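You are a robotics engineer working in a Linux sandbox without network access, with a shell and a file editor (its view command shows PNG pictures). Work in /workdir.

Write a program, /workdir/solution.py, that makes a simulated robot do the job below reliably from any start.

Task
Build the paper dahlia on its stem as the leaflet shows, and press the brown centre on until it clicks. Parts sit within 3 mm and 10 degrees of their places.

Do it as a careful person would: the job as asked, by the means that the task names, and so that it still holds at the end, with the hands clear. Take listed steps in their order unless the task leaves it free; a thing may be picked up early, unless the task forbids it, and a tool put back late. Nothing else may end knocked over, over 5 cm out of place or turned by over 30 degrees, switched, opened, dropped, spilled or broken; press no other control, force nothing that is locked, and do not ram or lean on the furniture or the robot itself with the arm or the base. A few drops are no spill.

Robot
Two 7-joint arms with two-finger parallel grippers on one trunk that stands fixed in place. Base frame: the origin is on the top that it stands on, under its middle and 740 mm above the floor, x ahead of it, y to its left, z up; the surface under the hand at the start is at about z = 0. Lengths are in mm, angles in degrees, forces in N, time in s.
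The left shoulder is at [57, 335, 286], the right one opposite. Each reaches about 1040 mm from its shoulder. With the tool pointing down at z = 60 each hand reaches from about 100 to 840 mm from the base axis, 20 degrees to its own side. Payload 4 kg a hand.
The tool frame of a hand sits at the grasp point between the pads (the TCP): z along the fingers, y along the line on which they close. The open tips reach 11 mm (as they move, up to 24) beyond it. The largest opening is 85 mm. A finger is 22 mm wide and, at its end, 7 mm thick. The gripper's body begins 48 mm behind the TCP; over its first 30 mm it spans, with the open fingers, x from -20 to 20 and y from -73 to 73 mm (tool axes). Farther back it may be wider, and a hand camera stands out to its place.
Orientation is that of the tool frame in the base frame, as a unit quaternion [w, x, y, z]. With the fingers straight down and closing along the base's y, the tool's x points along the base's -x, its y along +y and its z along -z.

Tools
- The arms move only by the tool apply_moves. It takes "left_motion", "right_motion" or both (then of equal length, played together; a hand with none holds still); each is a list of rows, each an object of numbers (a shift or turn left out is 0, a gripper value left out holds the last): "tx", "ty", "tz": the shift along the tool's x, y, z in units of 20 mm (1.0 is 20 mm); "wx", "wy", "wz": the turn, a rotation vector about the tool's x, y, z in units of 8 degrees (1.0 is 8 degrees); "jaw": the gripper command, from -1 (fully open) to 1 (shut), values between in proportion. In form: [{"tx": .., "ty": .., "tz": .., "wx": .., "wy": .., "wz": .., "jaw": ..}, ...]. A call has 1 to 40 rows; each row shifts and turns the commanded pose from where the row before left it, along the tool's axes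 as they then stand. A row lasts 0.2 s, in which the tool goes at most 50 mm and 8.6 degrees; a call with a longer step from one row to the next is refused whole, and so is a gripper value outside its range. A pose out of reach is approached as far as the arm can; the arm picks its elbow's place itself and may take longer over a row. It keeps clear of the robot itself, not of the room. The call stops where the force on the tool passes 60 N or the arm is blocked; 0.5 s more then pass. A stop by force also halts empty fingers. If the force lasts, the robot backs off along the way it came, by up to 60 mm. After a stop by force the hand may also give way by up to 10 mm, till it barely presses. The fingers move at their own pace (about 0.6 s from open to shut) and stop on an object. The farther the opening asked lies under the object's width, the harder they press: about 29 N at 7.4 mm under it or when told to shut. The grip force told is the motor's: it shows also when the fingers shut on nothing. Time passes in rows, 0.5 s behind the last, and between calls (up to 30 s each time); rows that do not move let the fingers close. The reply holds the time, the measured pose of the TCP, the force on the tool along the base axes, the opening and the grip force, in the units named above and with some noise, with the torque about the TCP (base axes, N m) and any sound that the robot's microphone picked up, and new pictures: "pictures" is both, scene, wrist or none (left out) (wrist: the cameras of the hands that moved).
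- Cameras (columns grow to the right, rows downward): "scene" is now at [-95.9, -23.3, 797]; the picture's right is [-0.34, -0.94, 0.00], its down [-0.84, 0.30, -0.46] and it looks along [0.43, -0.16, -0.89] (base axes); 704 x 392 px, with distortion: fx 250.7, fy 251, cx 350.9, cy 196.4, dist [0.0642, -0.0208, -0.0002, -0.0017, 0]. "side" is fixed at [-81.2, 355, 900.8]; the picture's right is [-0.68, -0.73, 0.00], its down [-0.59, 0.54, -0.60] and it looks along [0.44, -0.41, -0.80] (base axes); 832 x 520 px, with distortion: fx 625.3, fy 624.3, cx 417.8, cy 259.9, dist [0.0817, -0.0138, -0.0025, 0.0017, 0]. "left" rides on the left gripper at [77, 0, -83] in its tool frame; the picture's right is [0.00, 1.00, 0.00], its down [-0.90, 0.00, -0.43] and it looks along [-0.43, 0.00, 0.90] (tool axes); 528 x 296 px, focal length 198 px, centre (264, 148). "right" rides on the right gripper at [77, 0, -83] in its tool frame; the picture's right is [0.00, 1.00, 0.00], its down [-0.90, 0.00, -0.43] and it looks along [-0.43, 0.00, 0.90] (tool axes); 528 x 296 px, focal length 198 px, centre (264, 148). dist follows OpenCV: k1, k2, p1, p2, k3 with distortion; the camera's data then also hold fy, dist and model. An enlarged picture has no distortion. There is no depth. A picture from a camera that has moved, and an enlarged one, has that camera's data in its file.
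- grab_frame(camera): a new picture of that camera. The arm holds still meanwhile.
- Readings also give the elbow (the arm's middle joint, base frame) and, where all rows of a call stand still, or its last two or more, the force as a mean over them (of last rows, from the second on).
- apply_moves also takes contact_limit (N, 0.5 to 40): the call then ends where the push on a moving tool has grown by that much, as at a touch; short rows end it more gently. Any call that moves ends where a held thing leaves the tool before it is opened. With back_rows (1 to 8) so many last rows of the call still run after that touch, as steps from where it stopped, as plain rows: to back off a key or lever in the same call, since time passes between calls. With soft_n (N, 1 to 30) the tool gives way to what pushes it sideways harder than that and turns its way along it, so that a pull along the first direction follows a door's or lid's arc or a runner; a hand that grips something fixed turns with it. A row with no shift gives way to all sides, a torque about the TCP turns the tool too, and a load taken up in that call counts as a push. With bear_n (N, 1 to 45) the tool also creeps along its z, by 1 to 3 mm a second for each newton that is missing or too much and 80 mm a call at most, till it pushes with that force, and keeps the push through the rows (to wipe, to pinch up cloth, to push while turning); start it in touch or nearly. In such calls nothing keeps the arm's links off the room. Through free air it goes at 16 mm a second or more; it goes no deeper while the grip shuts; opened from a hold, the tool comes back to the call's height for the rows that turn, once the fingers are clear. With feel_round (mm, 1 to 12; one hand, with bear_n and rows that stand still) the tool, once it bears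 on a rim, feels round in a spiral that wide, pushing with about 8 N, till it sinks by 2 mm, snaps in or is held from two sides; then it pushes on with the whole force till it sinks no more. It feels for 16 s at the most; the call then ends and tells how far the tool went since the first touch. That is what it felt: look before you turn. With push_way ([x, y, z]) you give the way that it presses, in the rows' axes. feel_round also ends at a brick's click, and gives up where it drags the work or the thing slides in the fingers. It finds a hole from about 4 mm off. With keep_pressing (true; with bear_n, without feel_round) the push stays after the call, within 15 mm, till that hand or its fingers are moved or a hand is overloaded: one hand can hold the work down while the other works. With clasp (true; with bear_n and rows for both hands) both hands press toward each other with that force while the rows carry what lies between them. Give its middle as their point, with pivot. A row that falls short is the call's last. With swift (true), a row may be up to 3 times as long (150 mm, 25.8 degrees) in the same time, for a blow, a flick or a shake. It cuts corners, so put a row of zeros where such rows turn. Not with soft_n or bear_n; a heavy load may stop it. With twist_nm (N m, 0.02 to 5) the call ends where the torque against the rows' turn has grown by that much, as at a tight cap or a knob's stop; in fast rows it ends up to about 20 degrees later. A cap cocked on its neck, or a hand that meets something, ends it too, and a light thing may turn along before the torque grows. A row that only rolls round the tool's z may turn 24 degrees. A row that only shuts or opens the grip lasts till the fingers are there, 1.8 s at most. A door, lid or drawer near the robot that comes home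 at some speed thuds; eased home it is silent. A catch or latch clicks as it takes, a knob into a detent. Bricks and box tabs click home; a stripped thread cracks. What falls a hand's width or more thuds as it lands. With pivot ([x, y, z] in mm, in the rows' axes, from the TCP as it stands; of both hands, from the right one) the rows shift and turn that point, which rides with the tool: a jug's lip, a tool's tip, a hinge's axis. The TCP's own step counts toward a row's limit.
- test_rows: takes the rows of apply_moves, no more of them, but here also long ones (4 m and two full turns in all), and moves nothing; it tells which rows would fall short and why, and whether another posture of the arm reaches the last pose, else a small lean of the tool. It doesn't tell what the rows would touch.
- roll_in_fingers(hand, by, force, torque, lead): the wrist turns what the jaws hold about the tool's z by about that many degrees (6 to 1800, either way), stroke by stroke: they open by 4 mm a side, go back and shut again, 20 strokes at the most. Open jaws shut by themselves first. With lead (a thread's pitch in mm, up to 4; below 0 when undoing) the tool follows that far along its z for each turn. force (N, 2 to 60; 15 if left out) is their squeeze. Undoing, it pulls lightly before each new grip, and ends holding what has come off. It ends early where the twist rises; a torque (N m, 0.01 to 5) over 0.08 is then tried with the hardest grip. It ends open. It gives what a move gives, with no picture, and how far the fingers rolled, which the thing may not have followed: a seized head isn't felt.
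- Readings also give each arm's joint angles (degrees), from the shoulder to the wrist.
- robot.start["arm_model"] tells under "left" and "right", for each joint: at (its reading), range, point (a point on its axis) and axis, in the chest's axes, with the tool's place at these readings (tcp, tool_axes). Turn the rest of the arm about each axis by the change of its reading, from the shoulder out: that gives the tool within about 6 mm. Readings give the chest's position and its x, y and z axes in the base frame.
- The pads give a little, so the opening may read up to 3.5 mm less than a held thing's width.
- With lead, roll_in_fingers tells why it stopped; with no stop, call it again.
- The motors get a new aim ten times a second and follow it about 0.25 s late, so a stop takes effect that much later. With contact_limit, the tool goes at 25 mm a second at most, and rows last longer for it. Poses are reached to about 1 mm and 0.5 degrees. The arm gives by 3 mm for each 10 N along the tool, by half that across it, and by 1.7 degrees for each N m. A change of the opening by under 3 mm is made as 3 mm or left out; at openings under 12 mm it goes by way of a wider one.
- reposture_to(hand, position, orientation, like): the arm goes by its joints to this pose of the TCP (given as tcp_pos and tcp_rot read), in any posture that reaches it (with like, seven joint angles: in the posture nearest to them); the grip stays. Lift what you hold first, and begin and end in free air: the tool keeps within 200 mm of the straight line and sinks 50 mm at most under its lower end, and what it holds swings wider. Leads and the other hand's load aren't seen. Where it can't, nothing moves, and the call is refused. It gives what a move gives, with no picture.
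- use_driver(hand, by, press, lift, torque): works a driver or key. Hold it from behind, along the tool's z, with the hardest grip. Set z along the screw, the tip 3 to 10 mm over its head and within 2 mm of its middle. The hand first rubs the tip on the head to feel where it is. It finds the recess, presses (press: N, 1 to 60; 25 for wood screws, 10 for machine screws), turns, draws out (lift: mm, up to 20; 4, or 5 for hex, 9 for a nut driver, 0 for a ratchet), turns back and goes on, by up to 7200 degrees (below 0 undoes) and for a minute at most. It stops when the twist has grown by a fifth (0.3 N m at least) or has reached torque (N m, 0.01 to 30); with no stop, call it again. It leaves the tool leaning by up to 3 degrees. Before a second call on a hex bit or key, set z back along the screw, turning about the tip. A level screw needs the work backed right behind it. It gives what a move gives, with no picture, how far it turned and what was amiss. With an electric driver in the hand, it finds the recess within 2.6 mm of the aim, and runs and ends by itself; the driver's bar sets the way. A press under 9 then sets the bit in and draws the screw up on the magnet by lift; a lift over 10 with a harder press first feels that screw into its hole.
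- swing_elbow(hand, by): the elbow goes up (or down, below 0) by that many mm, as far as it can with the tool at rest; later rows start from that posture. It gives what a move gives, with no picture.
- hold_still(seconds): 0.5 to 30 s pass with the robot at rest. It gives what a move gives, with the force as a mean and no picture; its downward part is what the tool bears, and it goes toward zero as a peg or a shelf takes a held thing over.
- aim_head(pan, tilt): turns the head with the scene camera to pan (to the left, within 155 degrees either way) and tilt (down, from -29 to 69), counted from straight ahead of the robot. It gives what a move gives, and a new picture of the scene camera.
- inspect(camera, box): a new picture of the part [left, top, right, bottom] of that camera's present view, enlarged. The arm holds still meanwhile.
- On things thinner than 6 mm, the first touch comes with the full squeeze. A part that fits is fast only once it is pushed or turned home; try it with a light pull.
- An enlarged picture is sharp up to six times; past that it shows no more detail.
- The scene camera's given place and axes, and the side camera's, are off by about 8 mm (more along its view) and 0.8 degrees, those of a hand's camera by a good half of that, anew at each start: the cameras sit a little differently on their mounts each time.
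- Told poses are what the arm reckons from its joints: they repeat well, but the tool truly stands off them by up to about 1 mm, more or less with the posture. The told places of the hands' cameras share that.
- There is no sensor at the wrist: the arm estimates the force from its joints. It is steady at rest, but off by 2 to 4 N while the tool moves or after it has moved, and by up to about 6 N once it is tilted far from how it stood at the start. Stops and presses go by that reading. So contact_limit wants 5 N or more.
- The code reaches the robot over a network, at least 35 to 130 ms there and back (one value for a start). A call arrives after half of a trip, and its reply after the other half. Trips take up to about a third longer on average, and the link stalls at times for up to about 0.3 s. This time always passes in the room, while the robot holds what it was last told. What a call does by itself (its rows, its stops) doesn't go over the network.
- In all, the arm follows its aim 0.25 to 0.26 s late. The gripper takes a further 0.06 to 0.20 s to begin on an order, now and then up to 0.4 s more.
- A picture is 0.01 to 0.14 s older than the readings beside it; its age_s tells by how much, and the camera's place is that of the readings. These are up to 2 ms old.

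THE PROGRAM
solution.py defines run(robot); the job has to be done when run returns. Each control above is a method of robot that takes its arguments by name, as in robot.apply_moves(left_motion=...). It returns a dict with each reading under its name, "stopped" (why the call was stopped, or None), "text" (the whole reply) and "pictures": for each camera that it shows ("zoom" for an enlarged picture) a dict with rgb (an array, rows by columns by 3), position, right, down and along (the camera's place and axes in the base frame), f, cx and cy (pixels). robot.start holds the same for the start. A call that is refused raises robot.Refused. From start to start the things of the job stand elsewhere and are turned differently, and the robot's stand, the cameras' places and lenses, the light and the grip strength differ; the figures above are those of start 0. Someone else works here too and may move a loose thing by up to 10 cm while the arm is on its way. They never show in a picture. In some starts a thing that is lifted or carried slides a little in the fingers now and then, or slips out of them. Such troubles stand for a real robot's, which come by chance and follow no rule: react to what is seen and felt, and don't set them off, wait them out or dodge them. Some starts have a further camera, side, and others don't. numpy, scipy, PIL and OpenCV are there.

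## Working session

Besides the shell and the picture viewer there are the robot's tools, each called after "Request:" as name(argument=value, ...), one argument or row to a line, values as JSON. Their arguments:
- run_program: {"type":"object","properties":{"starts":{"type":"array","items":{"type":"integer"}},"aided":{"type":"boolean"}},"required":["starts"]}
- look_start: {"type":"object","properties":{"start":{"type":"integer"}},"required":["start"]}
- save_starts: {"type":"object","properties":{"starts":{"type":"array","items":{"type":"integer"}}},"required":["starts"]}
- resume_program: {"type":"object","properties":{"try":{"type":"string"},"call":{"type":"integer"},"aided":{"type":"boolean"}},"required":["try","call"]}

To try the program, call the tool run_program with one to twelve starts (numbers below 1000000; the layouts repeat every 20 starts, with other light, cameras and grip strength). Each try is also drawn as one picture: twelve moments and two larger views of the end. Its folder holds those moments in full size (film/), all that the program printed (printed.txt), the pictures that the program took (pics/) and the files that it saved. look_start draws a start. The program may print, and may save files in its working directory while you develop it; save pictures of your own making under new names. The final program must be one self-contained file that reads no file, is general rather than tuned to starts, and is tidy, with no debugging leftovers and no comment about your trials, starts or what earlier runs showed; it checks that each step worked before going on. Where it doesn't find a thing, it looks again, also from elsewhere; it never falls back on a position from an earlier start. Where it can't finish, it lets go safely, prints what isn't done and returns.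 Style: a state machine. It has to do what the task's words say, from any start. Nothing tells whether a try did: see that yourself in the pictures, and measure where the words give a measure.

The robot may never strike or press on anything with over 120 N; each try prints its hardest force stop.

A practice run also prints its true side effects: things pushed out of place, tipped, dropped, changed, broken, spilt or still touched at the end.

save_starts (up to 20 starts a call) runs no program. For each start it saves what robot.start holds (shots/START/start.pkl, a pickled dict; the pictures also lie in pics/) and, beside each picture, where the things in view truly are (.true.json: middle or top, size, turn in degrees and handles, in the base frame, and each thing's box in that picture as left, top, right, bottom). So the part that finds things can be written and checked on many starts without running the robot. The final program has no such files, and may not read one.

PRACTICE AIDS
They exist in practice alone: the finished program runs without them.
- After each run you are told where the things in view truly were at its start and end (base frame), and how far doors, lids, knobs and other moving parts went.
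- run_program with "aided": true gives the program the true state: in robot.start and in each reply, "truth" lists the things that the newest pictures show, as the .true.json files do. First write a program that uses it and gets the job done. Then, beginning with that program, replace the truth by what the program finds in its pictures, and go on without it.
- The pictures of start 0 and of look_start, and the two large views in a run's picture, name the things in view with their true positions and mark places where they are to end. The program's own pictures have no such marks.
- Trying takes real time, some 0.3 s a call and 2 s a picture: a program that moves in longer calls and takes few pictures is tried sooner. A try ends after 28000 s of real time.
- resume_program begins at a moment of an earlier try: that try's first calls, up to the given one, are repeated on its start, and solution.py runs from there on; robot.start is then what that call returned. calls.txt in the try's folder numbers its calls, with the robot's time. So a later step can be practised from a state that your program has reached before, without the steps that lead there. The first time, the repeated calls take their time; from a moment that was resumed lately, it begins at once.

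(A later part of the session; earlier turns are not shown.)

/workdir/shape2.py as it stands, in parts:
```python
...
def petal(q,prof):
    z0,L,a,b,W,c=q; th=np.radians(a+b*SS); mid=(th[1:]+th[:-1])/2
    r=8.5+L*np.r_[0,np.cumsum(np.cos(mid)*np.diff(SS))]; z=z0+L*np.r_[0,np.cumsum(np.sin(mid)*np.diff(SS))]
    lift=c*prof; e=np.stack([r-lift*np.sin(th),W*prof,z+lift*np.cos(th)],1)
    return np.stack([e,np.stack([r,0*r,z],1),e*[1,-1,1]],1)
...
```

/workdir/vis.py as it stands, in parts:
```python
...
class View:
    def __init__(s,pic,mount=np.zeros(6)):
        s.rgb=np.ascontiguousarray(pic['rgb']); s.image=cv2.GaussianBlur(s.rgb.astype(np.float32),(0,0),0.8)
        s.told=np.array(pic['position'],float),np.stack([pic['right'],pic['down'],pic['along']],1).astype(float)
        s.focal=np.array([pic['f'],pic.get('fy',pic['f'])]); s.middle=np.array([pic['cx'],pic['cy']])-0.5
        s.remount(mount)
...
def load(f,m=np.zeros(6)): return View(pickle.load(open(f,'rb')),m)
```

View /workdir/pics/m1.png

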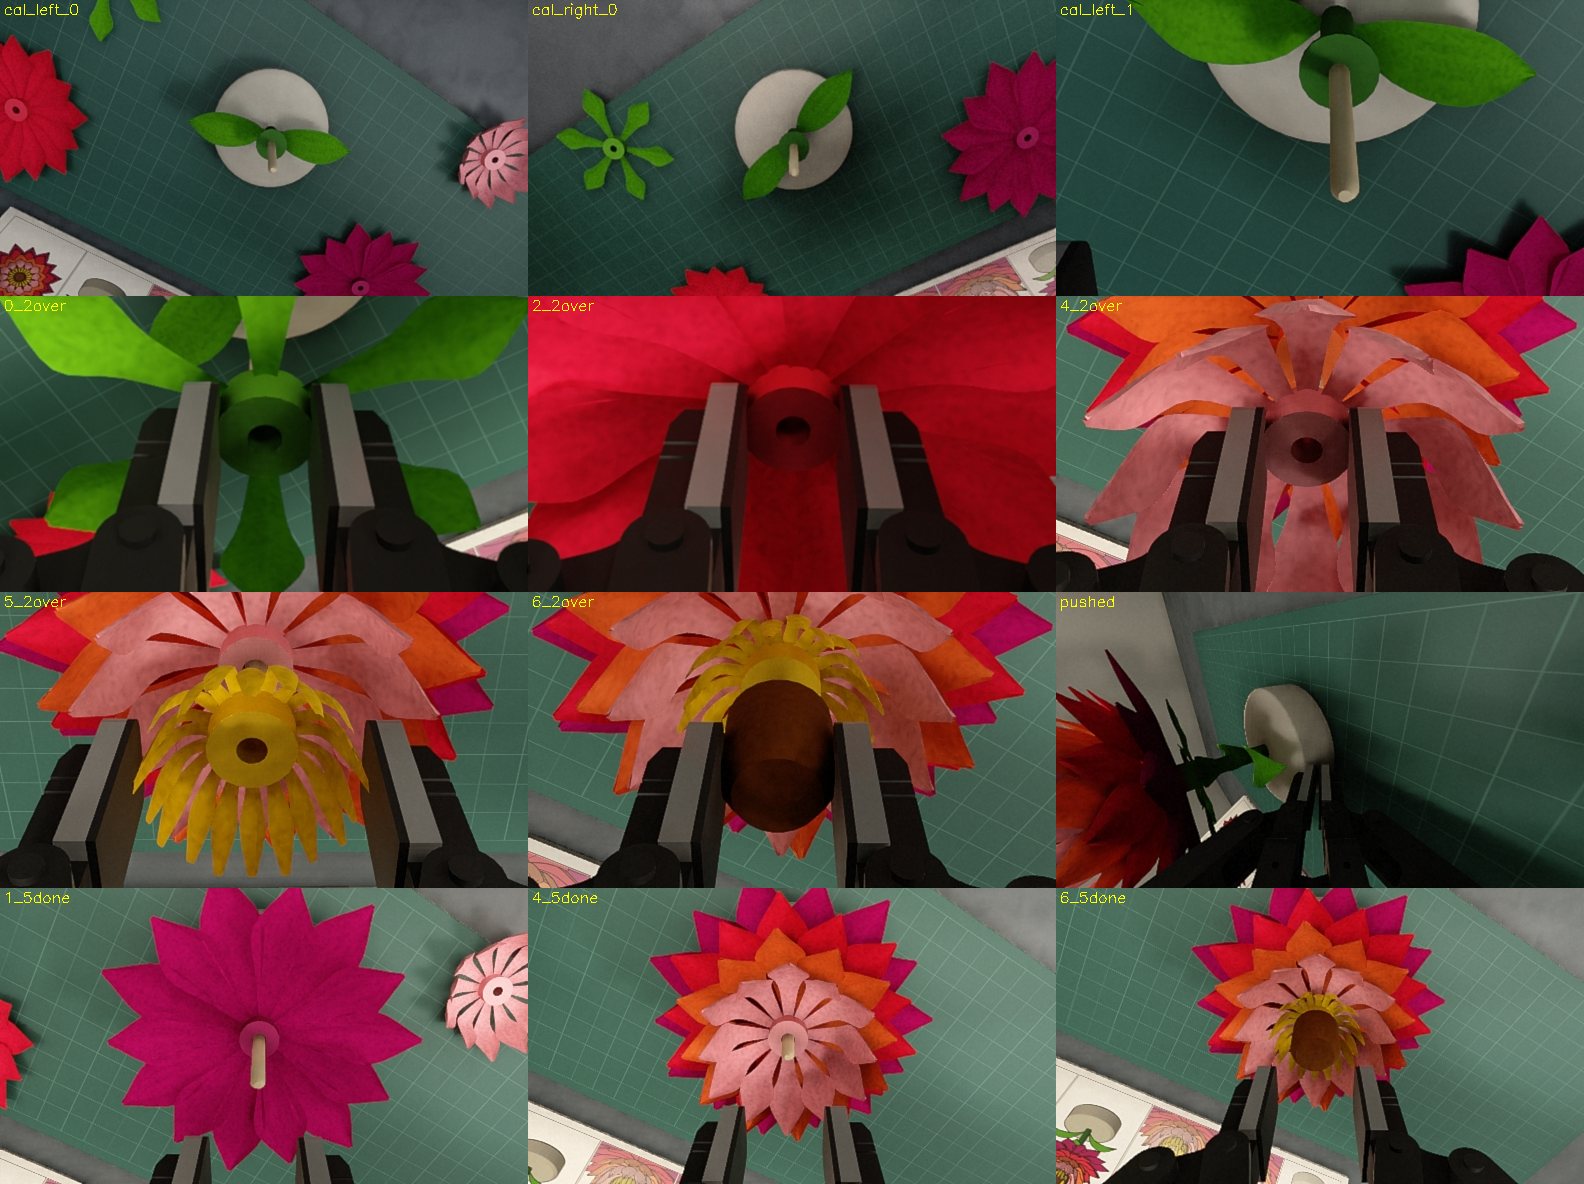

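View /workdir/pics/m2.png

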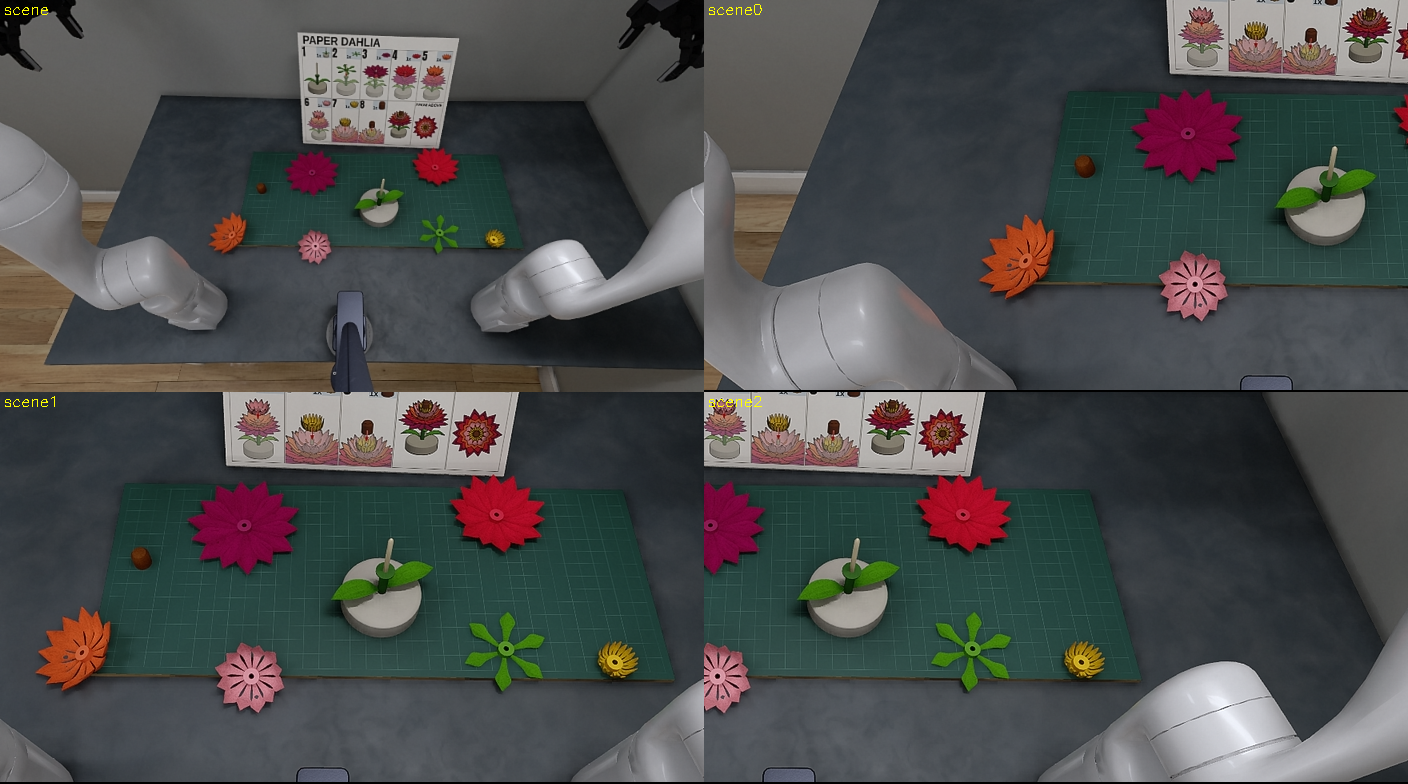

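```bash
mkdir -p /workdir/src && cd /workdir && cat > src/a_geometry.py <<'E'
"""Builds the paper dahlia on its stem and presses the brown centre on.

The head camera finds the things on the table. The hand cameras, calibrated on the stem, measure
each part where it lies, in the fingers and on the stem, by matching a model of its shape.
Lengths are in mm, angles in degrees, forces in N.
"""
from dataclasses import dataclass
from enum import Enum, auto
from itertools import product

import cv2
import numpy as np
from scipy.optimize import least_squares

# ---------------------------------------------------------------------------------------------
# Geometry
# ---------------------------------------------------------------------------------------------

UP = np.array([0.0, 0.0, 1.0])
FINGERS_DOWN = np.diag([-1.0, 1.0, -1.0])


def norm(vectors):
    return np.linalg.norm(vectors, axis=-1)


def unit(vectors):
    return vectors / np.maximum(norm(vectors), 1e-9)[..., None]


def wrap(angle, period=360.0):
    return (angle + period / 2) % period - period / 2


def bearing(vector):
    return np.degrees(np.arctan2(vector[1], vector[0]))


def turn(x, y, z):
    """The rotation matrix of a rotation vector."""
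    return cv2.Rodrigues(np.radians([x, y, z]))[0]


def turn_vector(matrix):
    return np.degrees(cv2.Rodrigues(matrix)[0].ravel())


def lean_to(axis):
    """The rotation vector that takes the vertical to this axis by the shortest way."""
    hinge = np.cross(UP, axis) + [1e-7, 0, 0]
    return unit(hinge) * np.degrees(np.arctan2(norm(hinge), axis[2]))


def circle(radius, height, count):
    angles = np.arange(count) * 2 * np.pi / count
    return np.stack([radius * np.cos(angles), radius * np.sin(angles), np.full(count, height)], 1)


def solid(profile, count=32):
    """Points on a body of revolution, given as (radius, height) pairs."""
    return np.vstack([circle(radius, height, count) for radius, height in profile])


class Pose:
    """A place and three axes. Calling it maps points from its own frame to the outer one."""

    def __init__(self, at=(0, 0, 0), axes=np.eye(3)):
        self.at, self.axes = np.array(at, float), axes

    def __call__(self, points):
        return np.asarray(points) @ self.axes.T + self.at

    def __matmul__(self, other):
        return Pose(self(other.at), self.axes @ other.axes)

    def inverse(self):
        return Pose(-self.at @ self.axes, self.axes.T)

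    def shifted(self, shift):
        return Pose(self.at + shift, self.axes)

    def raised_to(self, height):
        return Pose([*self.at[:2], height], self.axes)

    def spun(self, angle):
        return Pose(self.at, self.axes @ turn(0, 0, angle))

    def nudged(self, step):
        """Shifted by the first three numbers and turned by the last three, in the outer axes."""
        return Pose(self.at + step[:3], turn(*step[3:]) @ self.axes)

    @property
    def axis(self):
        return self.axes[:, 2]

    @property
    def tilt(self):
        return norm(lean_to(self.axis))

    @property
    def yaw(self):
        return bearing((turn(*-lean_to(self.axis)) @ self.axes)[:, 0])


# ---------------------------------------------------------------------------------------------
# The kit
# ---------------------------------------------------------------------------------------------

MAT_TOP = 9.0
STAND_FOOT = ((52, 0), (52, 28))
COLLAR_RADIUS, COLLAR_TOP = 12.0, 85.0
PIN_TOP = 155.0
PIN = ((3, COLLAR_TOP), (3, PIN_TOP - 3), (1.5, PIN_TOP))
LEAF_REACH = 68.0
HUB_HEIGHT, HOLE_RADIUS = 10.0, 3.25
HUB = ((9.5, 0), (9.5, HUB_HEIGHT))
CAP = ((12, 0), (12, 22.5), (9.25, 27))
LEAFLET_HEIGHT, LEAFLET_SLOPE = 265.0, 0.52


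def petal_ring(fold, length, slopes, half_widths, cup, short=None):
    """The four-cornered faces of a ring of petals, with a long petal along x.

    slopes and half_widths run from a petal's root to its tip, and cup says how far its edges curl
    up. With short (share of the length, rise at the root, extra slope), a shorter petal stands
    between each two long ones.
    """
    steps = length * np.array([0.2, 0.2, 0.15, 0.15, 0.15, 0.15])
    width = np.array(half_widths)
    curl = cup * width ** 2 / width.max()
    kinds = []
    for share, rise, steeper in [(1, 0, 0)] + ([short] if short else []):
        slope = np.radians(np.add(slopes, steeper))
        out = 8.5 + np.append(0, np.cumsum(share * steps * np.cos(slope)))
        up = 1.5 + rise + np.append(0, np.cumsum(share * steps * np.sin(slope)))
        bend = np.interp(np.arange(7), np.arange(6) + 0.5, slope)
        edge = np.stack([out - curl * np.sin(bend), width, up + curl * np.cos(bend)], 1)
        kinds.append(np.stack([edge, np.stack([out, 0 * out, up], 1), edge * [1, -1, 1]], 1))
    petals = kinds * fold
    mesh = np.array([petal @ turn(0, 0, 360 * k / len(petals)).T for k, petal in enumerate(petals)])
    corners = [mesh[:, :-1, :-1], mesh[:, 1:, :-1], mesh[:, 1:, 1:], mesh[:, :-1, 1:]]
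    return np.stack(corners, 3).reshape(-1, 4, 3)


@dataclass
class Colour:
    hue: tuple
    saturation: tuple


@dataclass
class Grip:
    """How a part is held: the pads close on its axis at the height pinch and reach bite beyond."""
    width: float
    pinch: float
    bite: float
    opened: float
    shut: float


@dataclass
class Part:
    """A part's frame has its origin under the middle of its core and its z along the hole."""
    name: str
    colour: Colour
    fold: int
    faces: np.ndarray
    core: tuple
    grip: Grip

    def __post_init__(self):
        self.points = np.vstack([self.faces.reshape(-1, 3), solid(self.core)])
        self.radius = norm(self.points[:, :2]).max()
        self.height = self.points[:, 2].max()
        self.middle = UP * self.height / 2
        self.period = 360 / self.fold


def hub_grip(bite):
    return Grip(width=19, pinch=8, bite=bite, opened=25, shut=10)


LEAF_GREEN = Colour((68, 128), (0.42, 1))
MAT_GREEN = Colour((135, 185), (0.18, 0.8))

CALYX = Part('calyx', LEAF_GREEN, 6,
             petal_ring(6, 47.8, (4, 3, 1, 1, 10, 1), (3.6, 4.1, 5.7, 8.6, 10.9, 6.9, 1.1), 0.17),
             HUB, hub_grip(4))
LARGEST = Part('largest petal ring', Colour((312, 344), (0.6, 1)), 7,
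               petal_ring(7, 72.7, (1, 4, 11, 8, 16, 12), (3.7, 5.9, 8.4, 13.1, 14.7, 8, 0.6),
                          0.14, (0.92, 0.75, 0.8)),
               HUB, hub_grip(3.8))
LARGE = Part('large petal ring', Colour((345, 366), (0.72, 1)), 7,
             petal_ring(7, 64.4, (0, 5, 19, 22, 37, 26), (3.5, 5.3, 8.4, 13.7, 13.6, 7.3, 0.9),
                        0.15, (0.93, 0.7, 1.5)),
             HUB, hub_grip(3))
MEDIUM = Part('medium petal ring', Colour((5, 30), (0.55, 1)), 6,
              petal_ring(6, 57, (8, 8, 31, 47, 51, 42), (2.6, 5.1, 8.2, 15, 11.5, 6.4, 1),
                         0.11, (0.94, 0.2, 2.6)),
              HUB, hub_grip(2.5))
SMALL = Part('small petal ring', Colour((335, 378), (0.17, 0.68)), 6,
             petal_ring(6, 52.6, (2, 11, 44, 65, 80, 64), (3.1, 4.3, 6.6, 10.7, 9.4, 5.5, 1.1),
                        0.4, (0.97, -0.2, 3.8)),
             HUB, hub_grip(2.5))
STAMENS = Part('stamen ring', Colour((33, 62), (0.5, 1)), 10,
               petal_ring(10, 31.3, (-5, 43, 57, 76, 83, 82), (2, 2, 2.6, 3.1, 2.9, 2, 1),
                          0.38, (0.98, 0.2, 4.6)),
               HUB, Grip(width=48, pinch=20, bite=8, opened=60, shut=45))
CENTRE = Part('brown centre', Colour((2, 36), (0.5, 1)), 1, np.zeros((0, 4, 3)),
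              CAP, Grip(width=24, pinch=20, bite=6, opened=36, shut=15))

LEAFLET_ORDER = (CALYX, LARGEST, LARGE, MEDIUM, SMALL, STAMENS, CENTRE)

E
cat > src/b_vision.py <<'E'

# ---------------------------------------------------------------------------------------------
# Seeing
# ---------------------------------------------------------------------------------------------

def sample(image, pixels):
    spots = pixels.reshape(len(pixels), -1, 2).astype(np.float32)
    values = cv2.remap(image, spots, None, cv2.INTER_LINEAR, borderMode=cv2.BORDER_REPLICATE)
    return values.reshape(pixels.shape[:-1] + image.shape[2:])


def coloured(hsv, colour):
    """Where a picture has this colour, leaving out the faint tint that it casts into shadows."""
    hue, saturation, value = np.moveaxis(hsv, -1, 0)
    mask = (hue - colour.hue[0]) % 360 < colour.hue[1] - colour.hue[0]
    mask &= (saturation > colour.saturation[0]) & (saturation <= colour.saturation[1])
    chroma = saturation * value
    mask &= chroma > 0.025
    return mask & (chroma > 0.14 * np.percentile(chroma[mask], 75)) if mask.any() else mask


class View:
    """A picture with its camera. mount corrects the told camera pose; hidden bodies are ignored."""

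    def __init__(self, picture, mount=np.zeros(6), hidden=()):
        self.image = cv2.GaussianBlur(np.asarray(picture['rgb'], np.float32), (0, 0), 0.8)
        self.hsv = cv2.cvtColor(self.image / 255, cv2.COLOR_RGB2HSV)
        self.size = np.array(self.image.shape[1::-1])
        self.focal = np.array([picture['f'], picture.get('fy', picture['f'])], float)
        self.middle = np.array([picture['cx'], picture['cy']]) - 0.5
        axes = np.stack([picture['right'], picture['down'], picture['along']], 1)
        self.told = Pose(picture['position'], axes)
        self.remount(mount)
        self.usable = 1 - self.draw(hulls=hidden)

    def remount(self, mount):
        self.camera = self.told @ Pose(mount[:3], turn(*mount[3:]))

    def project(self, points):
        seen = (points - self.camera.at) @ self.camera.axes
        return self.middle + self.focal * seen[..., :2] / np.maximum(seen[..., 2:], 1)

    def ray(self, pixel):
        return self.camera.axes @ unit(np.append((pixel - self.middle) / self.focal, 1))

    def scale(self, point):
        """Pixels for each mm at this point."""
        return self.focal[0] / max((point - self.camera.at) @ self.camera.axis, 1)

    def shows(self, pixels):
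        inside = ((pixels > 2) & (pixels < self.size - 3)).all(-1)
        return inside & (sample(self.usable, pixels) > 0.5)

    def draw(self, faces=(), hulls=(), shrink=1):
        """The mask that these faces and convex bodies cover."""
        def corners(points):
            pixels = (self.project(points) + 0.5) / shrink - 0.5
            return np.round(16 * np.clip(pixels, -3e4, 3e4)).astype(np.int32)

        mask = np.zeros(self.size[::-1] // shrink, np.uint8)
        for face in corners(faces) if len(faces) else ():
            cv2.fillConvexPoly(mask, face, 1, shift=4)
        for body in hulls:
            cv2.fillConvexPoly(mask, cv2.convexHull(corners(body)), 1, shift=4)
        return mask.astype(np.float32)

    def contrast(self, pixels, normals, offsets):
        """The relative colour step across an edge, at each offset along its normal."""
        across = normals[:, None, None]
        along = across[..., ::-1] * [-1, 1] * np.arange(-3, 4, 1.5)[:, None]
        spots = pixels[:, None, None] + offsets[:, None, None] * across + along
        ahead = sample(self.image, spots + 0.75 * across).mean(2)
        behind = sample(self.image, spots - 0.75 * across).mean(2)
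        return norm(ahead - behind) / (norm(ahead + behind) / 2 + 40)

    def find_edges(self, pixels, normals, reach):
        """For each pixel: how far along its normal the likeliest edge lies, and how sure it is."""
        offsets = np.arange(-np.ceil(reach) - 1, np.ceil(reach) + 1.1, 0.5)
        step = self.contrast(pixels, normals, offsets)
        peaks = (step[:, 1:-1] >= step[:, :-2]) & (step[:, 1:-1] > step[:, 2:])
        score = peaks * np.sqrt(step[:, 1:-1]) * np.exp(-0.5 * (offsets[1:-1] / reach) ** 2)
        best = score.argmax(1) + 1
        before, at, after = (step[np.arange(len(best)), best + k] for k in (-1, 0, 1))
        between = 0.25 * (before - after) / np.minimum(before - 2 * at + after, -1e-9)
        sureness = np.clip((at - 0.008) / 0.04, 0, 1) * peaks.any(1) * self.shows(pixels)
        return offsets[best] + np.clip(between, -0.5, 0.5), sureness


class Silhouettes:
    """Compares a part's model with the patches of its colour in some views."""

    def __init__(self, part, views, shrink=1):
        def shrunk(view, mask):
            size = tuple(int(side) for side in view.size // shrink)
            return cv2.resize(mask.astype(np.float32), size, interpolation=cv2.INTER_AREA)

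        self.part, self.views, self.shrink = part, views, shrink
        self.core = solid(part.core)
        self.masks = [shrunk(view, coloured(view.hsv, part.colour)) for view in views]
        self.usable = [shrunk(view, view.usable) for view in views]

    def drawn(self, pose):
        faces, core = pose(self.part.faces), pose(self.core)
        return [view.draw(faces, [core], self.shrink) for view in self.views]

    def misfit(self, pose, blur):
        """The difference between model and pictures, blurred by that many pixels."""
        skip = max(1, int(blur))
        return np.concatenate([
            cv2.GaussianBlur((drawn - mask) * usable, (0, 0), blur)[::skip, ::skip].ravel()
            for drawn, mask, usable in zip(self.drawn(pose), self.masks, self.usable)])

    def fit(self, pose, blurs, give):
        """Gauss-Newton steps on the pose; give is how far each coordinate is likely to be off."""
        pixel = self.shrink / np.mean([view.scale(pose.at) for view in self.views])
        centred, back = pose @ Pose(self.part.middle), Pose(-self.part.middle)
        total = np.zeros(6)
        for blur in blurs:
            def misfit(step):
                return self.misfit(centred.nudged(total + step) @ back, blur)

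            probe = 0.5 * blur * pixel * np.repeat([1, np.degrees(1 / self.part.radius)], 3)
            error = misfit(np.zeros(6))
            slopes = np.stack([(misfit(step) - misfit(-step)) / 2 for step in np.diag(probe)], 1)
            weighted = slopes.T / (1 + (error / 0.5) ** 2)
            pull = 0.5 * (probe / give) ** 2
            total -= probe * np.linalg.solve(weighted @ slopes + np.diag(pull + 1e-3),
                                             weighted @ error + pull * total / probe)
        return centred.nudged(total) @ back

    def cost(self, pose):
        return np.sum(self.misfit(pose, 1) ** 2)

    def best_spin(self, pose):
        count = 12 if len(self.part.faces) else 1
        return min((pose.spun(self.part.period * k / count) for k in range(count)), key=self.cost)

    def overlap(self, pose):
        """Intersection over union in the worst view, not counting colour far from the model."""
        shares = []
        for view, drawn, mask, usable in zip(self.views, self.drawn(pose), self.masks, self.usable):
            margin = int(12 * view.scale(pose.at) / self.shrink) | 1
            near = cv2.dilate(drawn, np.ones((margin, margin))) * usable
            shares.append((drawn * mask * near).sum() / ((np.maximum(drawn, mask) * near).sum() + 1))
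        return min(shares)


def rim_edge(view, pose, radius, height, count):
    """Model points on a circle, with the edge's normals in the picture."""
    points = circle(radius, height, count)
    pixels = view.project(pose(points))
    return points, unit(np.roll(pixels, -1, 0) - np.roll(pixels, 1, 0))[:, ::-1] * [1, -1]


def hull_edge(view, pose, profile, count):
    """Model points on the outline of a body of revolution, with its normals in the picture."""
    points = solid(profile, 96)
    pixels = view.project(pose(points))
    order = cv2.convexHull(pixels.astype(np.float32), returnPoints=False)[:, 0]
    order = np.append(order, order[0])
    sides = np.diff(pixels[order], axis=0)
    run = np.append(0, np.cumsum(norm(sides)))
    at = (np.arange(count) + 0.5) * run[-1] / count
    spread = np.stack([np.interp(at, run, points[order, k]) for k in range(3)], 1)
    return spread, unit(sides[np.searchsorted(run, at) - 1])[:, ::-1] * [1, -1]


def joined(*edges):
    return tuple(np.vstack(column) for column in zip(*edges))


def stand_edges(view, pose):
    return joined(hull_edge(view, pose, PIN, 90), hull_edge(view, pose, STAND_FOOT, 70),
                  rim_edge(view, pose, COLLAR_RADIUS, COLLAR_TOP, 40))


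def hub_edges(view, pose):
    return joined(rim_edge(view, pose, *HUB[-1], 60), rim_edge(view, pose, HOLE_RADIUS, HUB_HEIGHT, 40))


def cap_edges(view, pose):
    return joined(hull_edge(view, pose, CAP, 80), rim_edge(view, pose, *CAP[-1], 50))


def fit_edges(views, edges, place, give, reaches):
    """Fits the numbers from which place(numbers, view) makes a pose to the edges in the views.

    Returns them with the share of the model's edge that was found where it belongs.
    """
    def offsets(numbers):
        return np.concatenate([
            ((view.project(place(numbers, view)(points)) * normals).sum(1) - seen) / spread
            for view, (points, normals, seen, spread) in zip(views, matches)])

    def residuals(numbers):
        error = offsets(numbers)
        return np.append(np.sign(error) * np.sqrt(weights * np.log1p(error ** 2)), numbers / give)

    numbers = np.zeros(len(give))
    for reach in reaches:
        matches, weights, shown = [], [], 0
        for view in views:
            pose = place(numbers, view)
            points, normals = edges(view, pose)
            pixels = view.project(pose(points))
            span = max(reach * view.scale(pose(points.mean(0))), 1.5)
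            offset, sureness = view.find_edges(pixels, normals, span)
            matches.append((points, normals, (pixels * normals).sum(1) + offset, max(0.3 * span, 0.5)))
            weights = np.append(weights, sureness)
            shown += view.shows(pixels).sum()
        numbers = least_squares(residuals, numbers, x_scale=give, max_nfev=8).x
    return numbers, ((np.abs(offsets(numbers)) < 2) & (weights > 0.3)).sum() / max(shown, 1)


def fit_pose(views, edges, pose, give, reaches):
    step, share = fit_edges(views, edges, lambda step, _: pose.nudged(step), np.array(give), reaches)
    return pose.nudged(step), share


def scan_edges(view, edges, pose, span, pitch):
    """The level shift of the pose, within span, at which the model's edges have most contrast."""
    points, normals = edges(view, pose)
    line = np.arange(-span, span + 0.01, pitch)
    shifts = np.array(list(product(line, line, [0])))
    pixels = view.project(pose(points) + shifts[:, None])
    gap = max(1, 0.7 * pitch * view.scale(pose.at))
    image = cv2.GaussianBlur(view.image, (0, 0), gap)
    ahead, behind = sample(image, pixels + gap * normals), sample(image, pixels - gap * normals)
    step = norm(ahead - behind) / (norm(ahead + behind) / 2 + 40)
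    return pose.shifted(shifts[(np.minimum(step, 0.25) * view.shows(pixels)).sum(1).argmax()])


def calibrate(views, rough):
    """Finds a hand camera's mount and the stand's place that agree with all its views of it."""
    marks = np.vstack([circle(10, COLLAR_TOP, 4), circle(50, 28, 4), [UP * PIN_TOP] * 4])
    seen = []
    for view in views:
        near = scan_edges(view, stand_edges, rough, 20, 1.5)
        pose, _ = fit_pose([view], stand_edges, near, (5, 5, 4, 0.6, 0.6, 0.1), (3, 2, 1, 0.5))
        seen.append(view.project(pose(marks)))

    def place(numbers, view):
        view.remount(numbers[:6])
        return rough.shifted([*numbers[6:], 0])

    def mark_errors(numbers):
        poses = [place(numbers, view) for view in views]
        return np.ravel([view.project(pose(marks)) for view, pose in zip(views, poses)]) - np.ravel(seen)

    first = least_squares(mark_errors, np.zeros(8), loss='soft_l1').x
    rest, share = fit_edges(views, stand_edges, lambda rest, view: place(first + rest, view),
                            np.array([5, 5, 5, 0.5, 0.5, 0.5, 5, 5]), (1.5, 1, 0.5, 0.3))
    return (first + rest)[:6], place(first + rest, views[0]), share


def locate(part, views, near):
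    """The pose of a part that lies somehow near this point, and how well its model fits."""
    rough, fine = Silhouettes(part, views, 4), Silhouettes(part, views, 2)
    lines, sums = np.eye(3) * 1e-3, near * 1e-3
    for view in views:
        mask = coloured(view.hsv, part.colour).astype(np.uint8)
        size = int(4 * view.scale(near)) | 1
        _, _, stats, middles = cv2.connectedComponentsWithStats(
            cv2.morphologyEx(mask, cv2.MORPH_CLOSE, np.ones((size, size))))
        if len(middles) < 2:
            return Pose(near), 0
        appeal = stats[1:, cv2.CC_STAT_AREA] / (100 + norm(middles[1:] - view.project(near)))
        ray = view.ray(middles[1 + appeal.argmax()])
        across = np.eye(3) - np.outer(ray, ray)
        lines, sums = lines + across, sums + across @ view.camera.at
    middle = np.linalg.solve(lines, sums)

    if len(part.faces):
        leans = [(0, 0), (180, 0), *product([30], range(0, 360, 60)), *product([140], range(0, 360, 90))]
    else:
        leans = [(0, 0), (180, 0), *product([90], range(0, 360, 45))]
    give = np.array([20, 20, 20, 30, 30, 30])
    poses = [Pose(middle, turn(0, 0, way) @ turn(lean, 0, 0)) @ Pose(-part.middle) for lean, way in leans]
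    poses = [rough.best_spin(rough.fit(pose, (5, 4, 3, 3), give)) for pose in poses]
    poses = [fine.best_spin(rough.fit(pose, (2, 1.5, 1), give)) for pose in sorted(poses, key=rough.cost)[:5]]
    poses = [fine.fit(pose, (2, 1.5, 1), give) for pose in poses]
    return refine(part, views, min(poses, key=fine.cost), give)


def refine(part, views, pose, give):
    """Matches a nearly right pose at full sharpness, as it is and turned on by one petal."""
    sharp = Silhouettes(part, views)
    spins = (0, part.period / 2) if len(part.faces) else (0,)
    pose = min((sharp.fit(pose.spun(spin), (2.5, 1.5, 1.5), give) for spin in spins), key=sharp.cost)
    return pose, sharp.overlap(pose)

E
cat > t_loc.py <<'E'
exec(open('src/a_geometry.py').read()+open('src/b_vision.py').read())
import pickle,glob,time,sys
np.set_printoptions(precision=2,suppress=True,linewidth=170)
P=dict(zip('calyx largest large medium small stamen flower'.split(),LEAFLET_ORDER))
R=sys.argv[1]
for n,part in P.items():
    fs=sorted(glob.glob(f'{R}/obj_{n}_*.pkl')); h=fs[0].split('_')[-2]; D=[pickle.load(open(f,'rb')) for f in fs]
    V=[View(d,np.load(f'{R}/mount_{h}.npy')) for d in D]
    t=[t for t in D[0]['truth'] if t['name'].split()[0]==n][0]; print(n,t['centre'],t['yaw'],t['tilt'])
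    for ks in ((0,1),(0,3),(2,3)):
        t0=time.time(); pose,iou=locate(part,[V[k] for k in ks],np.array(t['centre'])+[8,-6,0])
        p2,sh=fit_pose([V[4]],cap_edges if n=='flower' else hub_edges,pose,(2,2,.5,.3,.3,.01),(1.5,1,.5,.3))
        print('  ',ks,pose.at,lean_to(pose.axis),'dyaw %.1f'%wrap(pose.yaw-t['yaw'],part.period),'iou %.3f'%iou,'hub',p2.at-pose.at,'%.2f'%sh,'%.1fs'%(time.time()-t0))
E
export OMP_NUM_THREADS=1; python3 t_loc.py runs/010_start7 > a.txt 2>&1 & python3 t_loc.py runs/010_start11 > b.txt 2>&1; wait; cat a.txt b.txt
```

```text
calyx [275.0, -206.0, 14.0] -164.0 0
   (0, 1) [ 275.91 -205.83    9.12] [ 0.84 -0.55  0.  ] dyaw 0.4 iou 0.951 hub [0.03 1.07 2.33] 0.40 0.7s
   (0, 3) [ 275.98 -205.64    9.01] [-0.21 -0.04  0.  ] dyaw 0.2 iou 0.937 hub [-0.13  0.66  2.29] 0.40 0.7s
   (2, 3) [ 276.02 -205.58    9.13] [-0.1   0.11  0.  ] dyaw 0.1 iou 0.933 hub [-0.19  0.66  2.29] 0.40 0.7s
largest [415.0, 152.0, 16.0] -90.0 0
   (0, 1) [415.01 154.1    8.79] [-0.4   0.02  0.  ] dyaw -0.0 iou 0.970 hub [-0.38 -0.03  2.28] 0.40 1.0s
   (0, 3) [415.   154.17   8.82] [-0.14  0.14  0.  ] dyaw -0.1 iou 0.972 hub [-0.39 -0.06  2.25] 0.40 1.0s
   (2, 3) [415.19 154.17   8.8 ] [ 0.02 -0.16  0.  ] dyaw -0.1 iou 0.971 hub [-0.53 -0.03  2.25] 0.40 1.0s
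large [422.0, -237.0, 20.0] -90.0 0
   (0, 1) [ 423.   -235.24    8.36] [ 0.29 -0.34  0.  ] dyaw -0.0 iou 0.983 hub [-0.35  0.72  1.63] 0.40 1.0s
   (0, 3) [ 423.16 -234.88    8.79] [0.27 0.16 0.  ] dyaw -0.1 iou 0.981 hub [-0.62  0.71  2.35] 0.40 1.0s
   (2, 3) [ 423.11 -234.89    9.16] [ 0.29 -0.26  0.  ] dyaw -0.1 iou 0.975 hub [-0.5   0.85  2.37] 0.40 1.0s
medium [241.0, 344.0, 24.0] 127.0 0
   (0, 1) [240.63 343.3    8.29] [-0.65  0.06  0.  ] dyaw -0.6 iou 0.958 hub [ 0.17 -0.06  0.95] 0.40 0.9s
   (0, 3) [240.58 343.2    9.02] [-0.76  0.42  0.  ] dyaw -0.4 iou 0.973 hub [ 0.19 -0.19  1.18] 0.40 0.9s
   (2, 3) [240.89 343.54   9.04] [-0.14  0.03  0.  ] dyaw -0.3 iou 0.967 hub [-0.05 -0.43  1.2 ] 0.40 0.9s
small [229.0, 179.0, 25.0] 144.0 0
   (0, 1) [228.81 178.68   8.38] [-0.1  -0.07  0.  ] dyaw -0.1 iou 0.933 hub [ 0.35 -0.62  1.27] 0.40 0.9s
   (0, 3) [228.84 178.43   8.8 ] [-0.27  0.22  0.  ] dyaw -0.1 iou 0.957 hub [ 0.28 -0.57  1.43] 0.40 0.9s
   (2, 3) [228.69 178.23   9.17] [-0.21  0.09  0.  ] dyaw -0.0 iou 0.952 hub [ 0.47 -0.49  1.48] 0.40 0.9s
stamen [225.0, -371.0, 21.0] -105.0 0
   (0, 1) [ 225.65 -370.67    8.4 ] [-0.1  -0.15  0.  ] dyaw -0.3 iou 0.935 hub [-0.06  0.4   1.48] 0.40 1.2s
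   (0, 3) [ 225.23 -370.29    8.83] [-0.59  0.96  0.  ] dyaw -0.2 iou 0.927 hub [0.17 0.06 1.57] 0.40 1.2s
   (2, 3) [ 225.56 -369.9     9.08] [ 0.71 -0.26  0.  ] dyaw 0.6 iou 0.921 hub [ 0.04 -0.05  1.56] 0.40 1.2s
flower [449.0, 274.0, 23.0] -54.0 0
   (0, 1) [449.38 273.8    8.17] [5.26 0.52 0.  ] dyaw 55.9 iou 0.961 hub [-0.02 -0.33  0.96] 0.55 0.3s
   (0, 3) [449.98 273.59   7.34] [ 2.64 -1.07  0.  ] dyaw 74.9 iou 0.939 hub [-0.55  0.22 -0.48] 0.72 0.3s
   (2, 3) [449.48 272.68  31.63] [-178.16  -11.3     0.  ] dyaw 53.7 iou 0.877 hub [-0.13  0.29 -1.97] 0.69 0.3s
calyx [246.0, -233.0, 14.0] -11.0 0
   (0, 1) [ 245.64 -232.61    9.41] [0.69 0.14 0.  ] dyaw -0.6 iou 0.951 hub [0.06 0.94 2.4 ] 0.40 0.7s
   (0, 3) [ 245.59 -232.62    9.05] [0.41 0.06 0.  ] dyaw -0.4 iou 0.952 hub [0.12 0.8  2.43] 0.40 0.7s
   (2, 3) [ 245.54 -232.47    9.27] [ 0.02 -0.17  0.  ] dyaw -0.4 iou 0.939 hub [0.21 0.64 2.41] 0.40 0.7s
largest [427.0, 112.0, 16.0] -173.0 0
   (0, 1) [431.14 112.39   8.3 ] [-0.27  0.06  0.  ] dyaw 0.4 iou 0.978 hub [-0.31  0.66  0.19] 0.40 1.0s
   (0, 3) [431.15 112.35   8.5 ] [-0.18 -0.01  0.  ] dyaw 0.4 iou 0.978 hub [-0.3   0.65  0.18] 0.40 1.0s
   (2, 3) [430.91 112.06   9.  ] [ 0.1  -0.05  0.  ] dyaw 0.5 iou 0.975 hub [-0.1   0.77  0.39] 0.40 1.0s
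large [452.0, -247.0, 20.0] 180.0 0
   (0, 1) [ 454.05 -246.56    8.67] [ 0.55 -0.64  0.  ] dyaw -0.4 iou 0.983 hub [-0.6   0.77  2.51] 0.40 1.0s
   (0, 3) [ 453.97 -246.74    8.65] [ 0.07 -0.05  0.  ] dyaw -0.5 iou 0.978 hub [-0.62  0.86  2.52] 0.40 1.0s
   (2, 3) [ 453.65 -246.74    9.03] [ 0.02 -0.02  0.  ] dyaw -0.4 iou 0.974 hub [-0.32  0.97  2.5 ] 0.40 1.0s
medium [235.0, 305.0, 21.0] 179.0 21
   (0, 1) [235.66 300.55   5.72] [-20.24   0.2    0.  ] dyaw -0.1 iou 0.935 hub [-0.34 -0.07  0.58] 0.40 0.9s
   (0, 3) [235.78 300.1    5.85] [-20.54  -0.53   0.  ] dyaw -0.4 iou 0.964 hub [-0.32  0.31  0.62] 0.40 0.9s
   (2, 3) [234.93 299.56   7.17] [-20.54   0.07   0.  ] dyaw -0.5 iou 0.935 hub [0.39 0.54 0.87] 0.41 0.9s
small [203.0, 88.0, 23.0] -163.0 26
   (0, 1) [210.55  88.52   8.91] [  0.54 -25.7    0.  ] dyaw -1.8 iou 0.930 hub [-0.11  0.5   0.37] 0.40 1.0s
   (0, 3) [210.55  88.53   8.75] [  0.48 -26.06   0.  ] dyaw -1.8 iou 0.960 hub [-0.02  0.6   0.14] 0.40 0.9s
   (2, 3) [210.44  88.36   8.82] [  0.29 -26.07   0.  ] dyaw -1.9 iou 0.957 hub [0.1  0.71 0.15] 0.40 0.9s
stamen [229.0, -368.0, 21.0] -89.0 0
   (0, 1) [ 228.46 -367.65    8.87] [-0.01 -0.26  0.  ] dyaw -0.4 iou 0.927 hub [-0.08  0.64  1.83] 0.40 1.2s
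   (0, 3) [ 228.29 -367.41    7.81] [0.19 0.38 0.  ] dyaw 0.1 iou 0.912 hub [-0.03  0.14  1.68] 0.40 1.2s
   (2, 3) [ 228.1  -367.13    8.27] [0.74 0.37 0.  ] dyaw 0.6 iou 0.920 hub [0.17 0.08 1.75] 0.40 1.2s
flower [373.0, 248.0, 23.0] 175.0 0
   (0, 1) [373.59 249.06   8.59] [ 5.5  -0.49  0.  ] dyaw -174.3 iou 0.951 hub [ 0.1   0.05 -0.2 ] 0.58 0.3s
   (0, 3) [373.12 247.17  31.33] [-160.29   70.18    0.  ] dyaw 125.5 iou 0.934 hub [ 0.15  0.18 -0.08] 0.55 0.3s
   (2, 3) [372.91 248.06  31.65] [-105.78  142.39    0.  ] dyaw 95.3 iou 0.922 hub [ 0.64  0.4  -2.67] 0.63 0.3s
```

```bash
cd /workdir && cat > t_dim.py <<'E'
exec(open('src/a_geometry.py').read()+open('src/b_vision.py').read())
import pickle,glob,time,sys
np.set_printoptions(precision=2,suppress=True,linewidth=170)
P=dict(zip('calyx largest large medium small stamen flower'.split(),LEAFLET_ORDER))
def dots(v,pose,edges,sc=1.5):
    im=cv2.resize((255*(v.image/255.)**.6).astype(np.uint8)[:,:,::-1],None,fx=sc,fy=sc,interpolation=cv2.INTER_CUBIC)
    L,n=edges(v,pose)
    for u in v.project(pose(L)): cv2.circle(im,tuple(int(x) for x in np.round(((u+.5)*sc-.5)*4)),4,(255,255,0),-1,shift=2)
    return im
ims=[]
for R in ('runs/010_start7','runs/010_start11'):
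  for n,part in P.items():
    fs=sorted(glob.glob(f'{R}/obj_{n}_*.pkl')); h=fs[0].split('_')[-2]; D=[pickle.load(open(f,'rb')) for f in fs]
    V=[View(d,np.load(f'{R}/mount_{h}.npy')) for d in D]
    t=[t for t in D[0]['truth'] if t['name'].split()[0]==n][0]
    if n!='flower':
        pose,iou=locate(part,V[:4],np.array(t['centre']))
        out=[]
        for r0 in (10,3.25):
            class Sc:
                def __init__(s,x): s.x=x
                def __call__(s,L): return pose(np.asarray(L)*[1+s.x[3]/r0,1+s.x[3]/r0,1]+s.x[:3])
            x,sh=fit_edges(V,lambda v,p:rim_edge(v,p,r0,10,60),lambda x,v:Sc(x),np.array([2,2,2,1.]),(1,.7,.5,.3)); out+=[x[:3],round(r0+x[3],2),round(sh,2)]
        print(n,*out)
    else:
        pose=Pose([*t['centre'][:2],9])
        class Sc:
            def __init__(s,x): s.x=x
            def __call__(s,L):
                L=np.atleast_2d(L); z=[0,22.5,27]; k=np.interp(L[:,2],z,[1+s.x[2]/12,1+s.x[3]/12,1+s.x[4]/9.25])
                return pose(np.stack([L[:,0]*k+s.x[0],L[:,1]*k+s.x[1],L[:,2]+np.interp(L[:,2],z,s.x[5:8])],1)).squeeze()
        x,sh=fit_edges(V,cap_edges,lambda x,v:Sc(x),np.ones(8),(1.5,1,.7,.5,.3)); print(n,x,sh)
        ims+=[dots(v,Sc(x),cap_edges,1)[:,114:414] for v in V]
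cv2.imwrite('pics/m1.png',np.vstack([np.hstack(ims[:5]),np.hstack(ims[5:])]))
E
python3 t_dim.py
```

```text
calyx [ 0.08  0.01 -0.54] 10.11 0.91 [ 0.42 -0.22 -0.32] 2.92 0.81
largest [ 0.43 -0.32  0.11] 10.02 0.93 [ 0.2  -0.15  0.41] 2.46 0.87
large [ 0.39 -0.12 -0.33] 10.04 0.92 [ 0.38 -0.71  0.18] 2.78 0.84
medium [-0.04 -0.03  0.17] 10.03 0.9 [ 0.25 -0.2   0.08] 2.67 0.77
small [ 0.06 -0.06  0.63] 10.02 0.85 [0.06 0.05 0.65] 2.87 0.92
stamen [ 0.01  0.09 -0.23] 10.04 0.78 [ 0.    0.15 -0.26] 3.25 0.73
flower [ 0.43 -1.04 -0.09 -0.05 -0.34  0.49 -1.85 -1.53] 0.6630769230769231
calyx [-0.03  0.09 -0.56] 10.12 0.94 [-0.28  0.24 -0.35] 2.89 0.89
largest [-0.07  0.53  0.15] 10.05 0.87 [-0.42  0.33  0.47] 2.28 0.82
large [ 0.18 -0.48 -0.25] 10.04 0.99 [-0.08 -0.56 -0.01] 2.62 0.86
medium [-0.42  0.32  0.91] 10.06 0.75 [-0.64  0.39  0.97] 2.64 0.73
small [-0.18  0.09  0.47] 10.09 0.83 [-0.03  0.15  0.57] 2.75 0.84
stamen [-0.07 -0.05 -0.11] 10.04 0.82 [-0.15  0.01 -0.12] 3.17 0.76
flower [ 0.51  0.25 -0.14 -0.17 -0.31  0.69 -1.61 -1.4 ] 0.7661538461538462
```

View /workdir/pics/m1.png

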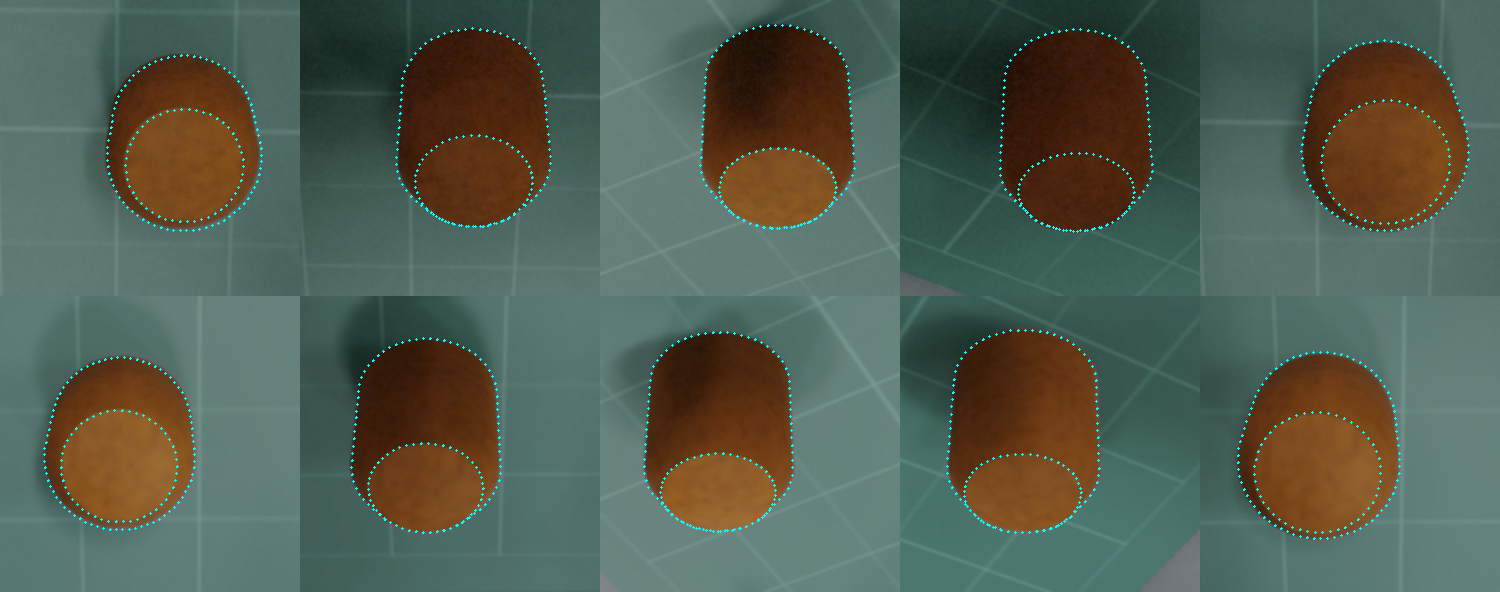

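```bash
cd /workdir && python3 - <<'E'
s=open('src/b_vision.py').read()
s=s.replace('''        """The relative colour step across an edge, at each offset along its normal."""''','''        """The colour step across an edge and the brightness, at each offset along its normal."""''')
s=s.replace('''        return norm(ahead - behind) / (norm(ahead + behind) / 2 + 40)

    def find_edges''','''        return norm(ahead - behind), norm(ahead + behind) / 2

    def find_edges''')
s=s.replace('''        step = self.contrast(pixels, normals, offsets)
        peaks = (step[:, 1:-1] >= step[:, :-2]) & (step[:, 1:-1] > step[:, 2:])
        score = peaks * np.sqrt(step[:, 1:-1]) * np.exp(-0.5 * (offsets[1:-1] / reach) ** 2)
        best = score.argmax(1) + 1
        before, at, after = (step[np.arange(len(best)), best + k] for k in (-1, 0, 1))
        between = 0.25 * (before - after) / np.minimum(before - 2 * at + after, -1e-9)
        sureness = np.clip((at - 0.008) / 0.04, 0, 1) * peaks.any(1) * self.shows(pixels)
''','''        step, brightness = self.contrast(pixels, normals, offsets)
        peaks = (step[:, 1:-1] >= step[:, :-2]) & (step[:, 1:-1] > step[:, 2:])
        strength = np.pad(peaks, ((0, 0), (1, 1))) * step / (brightness + 40)
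        best = (np.sqrt(strength) * np.exp(-0.5 * (offsets / reach) ** 2)).argmax(1)
        each = np.arange(len(best))
        before, at, after = (step[each, best + k] for k in (-1, 0, 1))
        between = 0.25 * (before - after) / np.minimum(before - 2 * at + after, -1e-9)
        sureness = np.clip((strength[each, best] - 0.008) / 0.04, 0, 1) * self.shows(pixels)
''')
open('src/b_vision.py','w').write(s)
s=open('src/a_geometry.py').read()
s=s.replace("HUB = ((9.5, 0), (9.5, HUB_HEIGHT))","HUB = ((10, 0), (10, HUB_HEIGHT))")
open('src/a_geometry.py','w').write(s)
E
python3 t_dim.py
```

```text
calyx [ 0.08  0.1  -0.47] 10.04 0.92 [ 0.28  0.21 -0.39] 3.15 0.83
largest [ 0.43 -0.32  0.2 ] 9.95 0.93 [ 0.15 -0.13  0.4 ] 2.85 0.87
large [ 0.4  -0.15 -0.29] 10.02 0.93 [ 0.39 -0.64  0.15] 3.0 0.85
medium [-0.05 -0.02  0.22] 10.01 0.9 [ 0.24 -0.17  0.08] 3.08 0.86
small [-0.06  0.02  0.63] 9.97 0.85 [-0.05 -0.05  0.63] 3.09 0.87
stamen [-0.02  0.04 -0.13] 10.01 0.79 [-0.02  0.06 -0.16] 3.34 0.73
flower [ 0.43 -1.04 -0.08 -0.02 -0.34  0.45 -1.86 -1.49] 0.6646153846153846
calyx [-0.04  0.11 -0.51] 10.03 0.97 [-0.21  0.21 -0.42] 3.09 0.91
largest [-0.13  0.51  0.28] 9.96 0.88 [-0.44  0.26  0.53] 2.69 0.87
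large [ 0.18 -0.49 -0.21] 10.02 0.99 [-0.14 -0.57  0.02] 3.02 0.87
medium [-0.41  0.32  0.93] 10.0 0.77 [-0.67  0.38  1.07] 2.85 0.75
small [-0.18  0.1   0.48] 10.03 0.83 [-0.11  0.13  0.51] 3.0 0.84
stamen [-0.07 -0.05 -0.11] 10.01 0.83 [-0.1  -0.02 -0.12] 3.29 0.78
flower [ 0.5   0.28 -0.08 -0.14 -0.32  0.69 -1.67 -1.39] 0.7938461538461539
```

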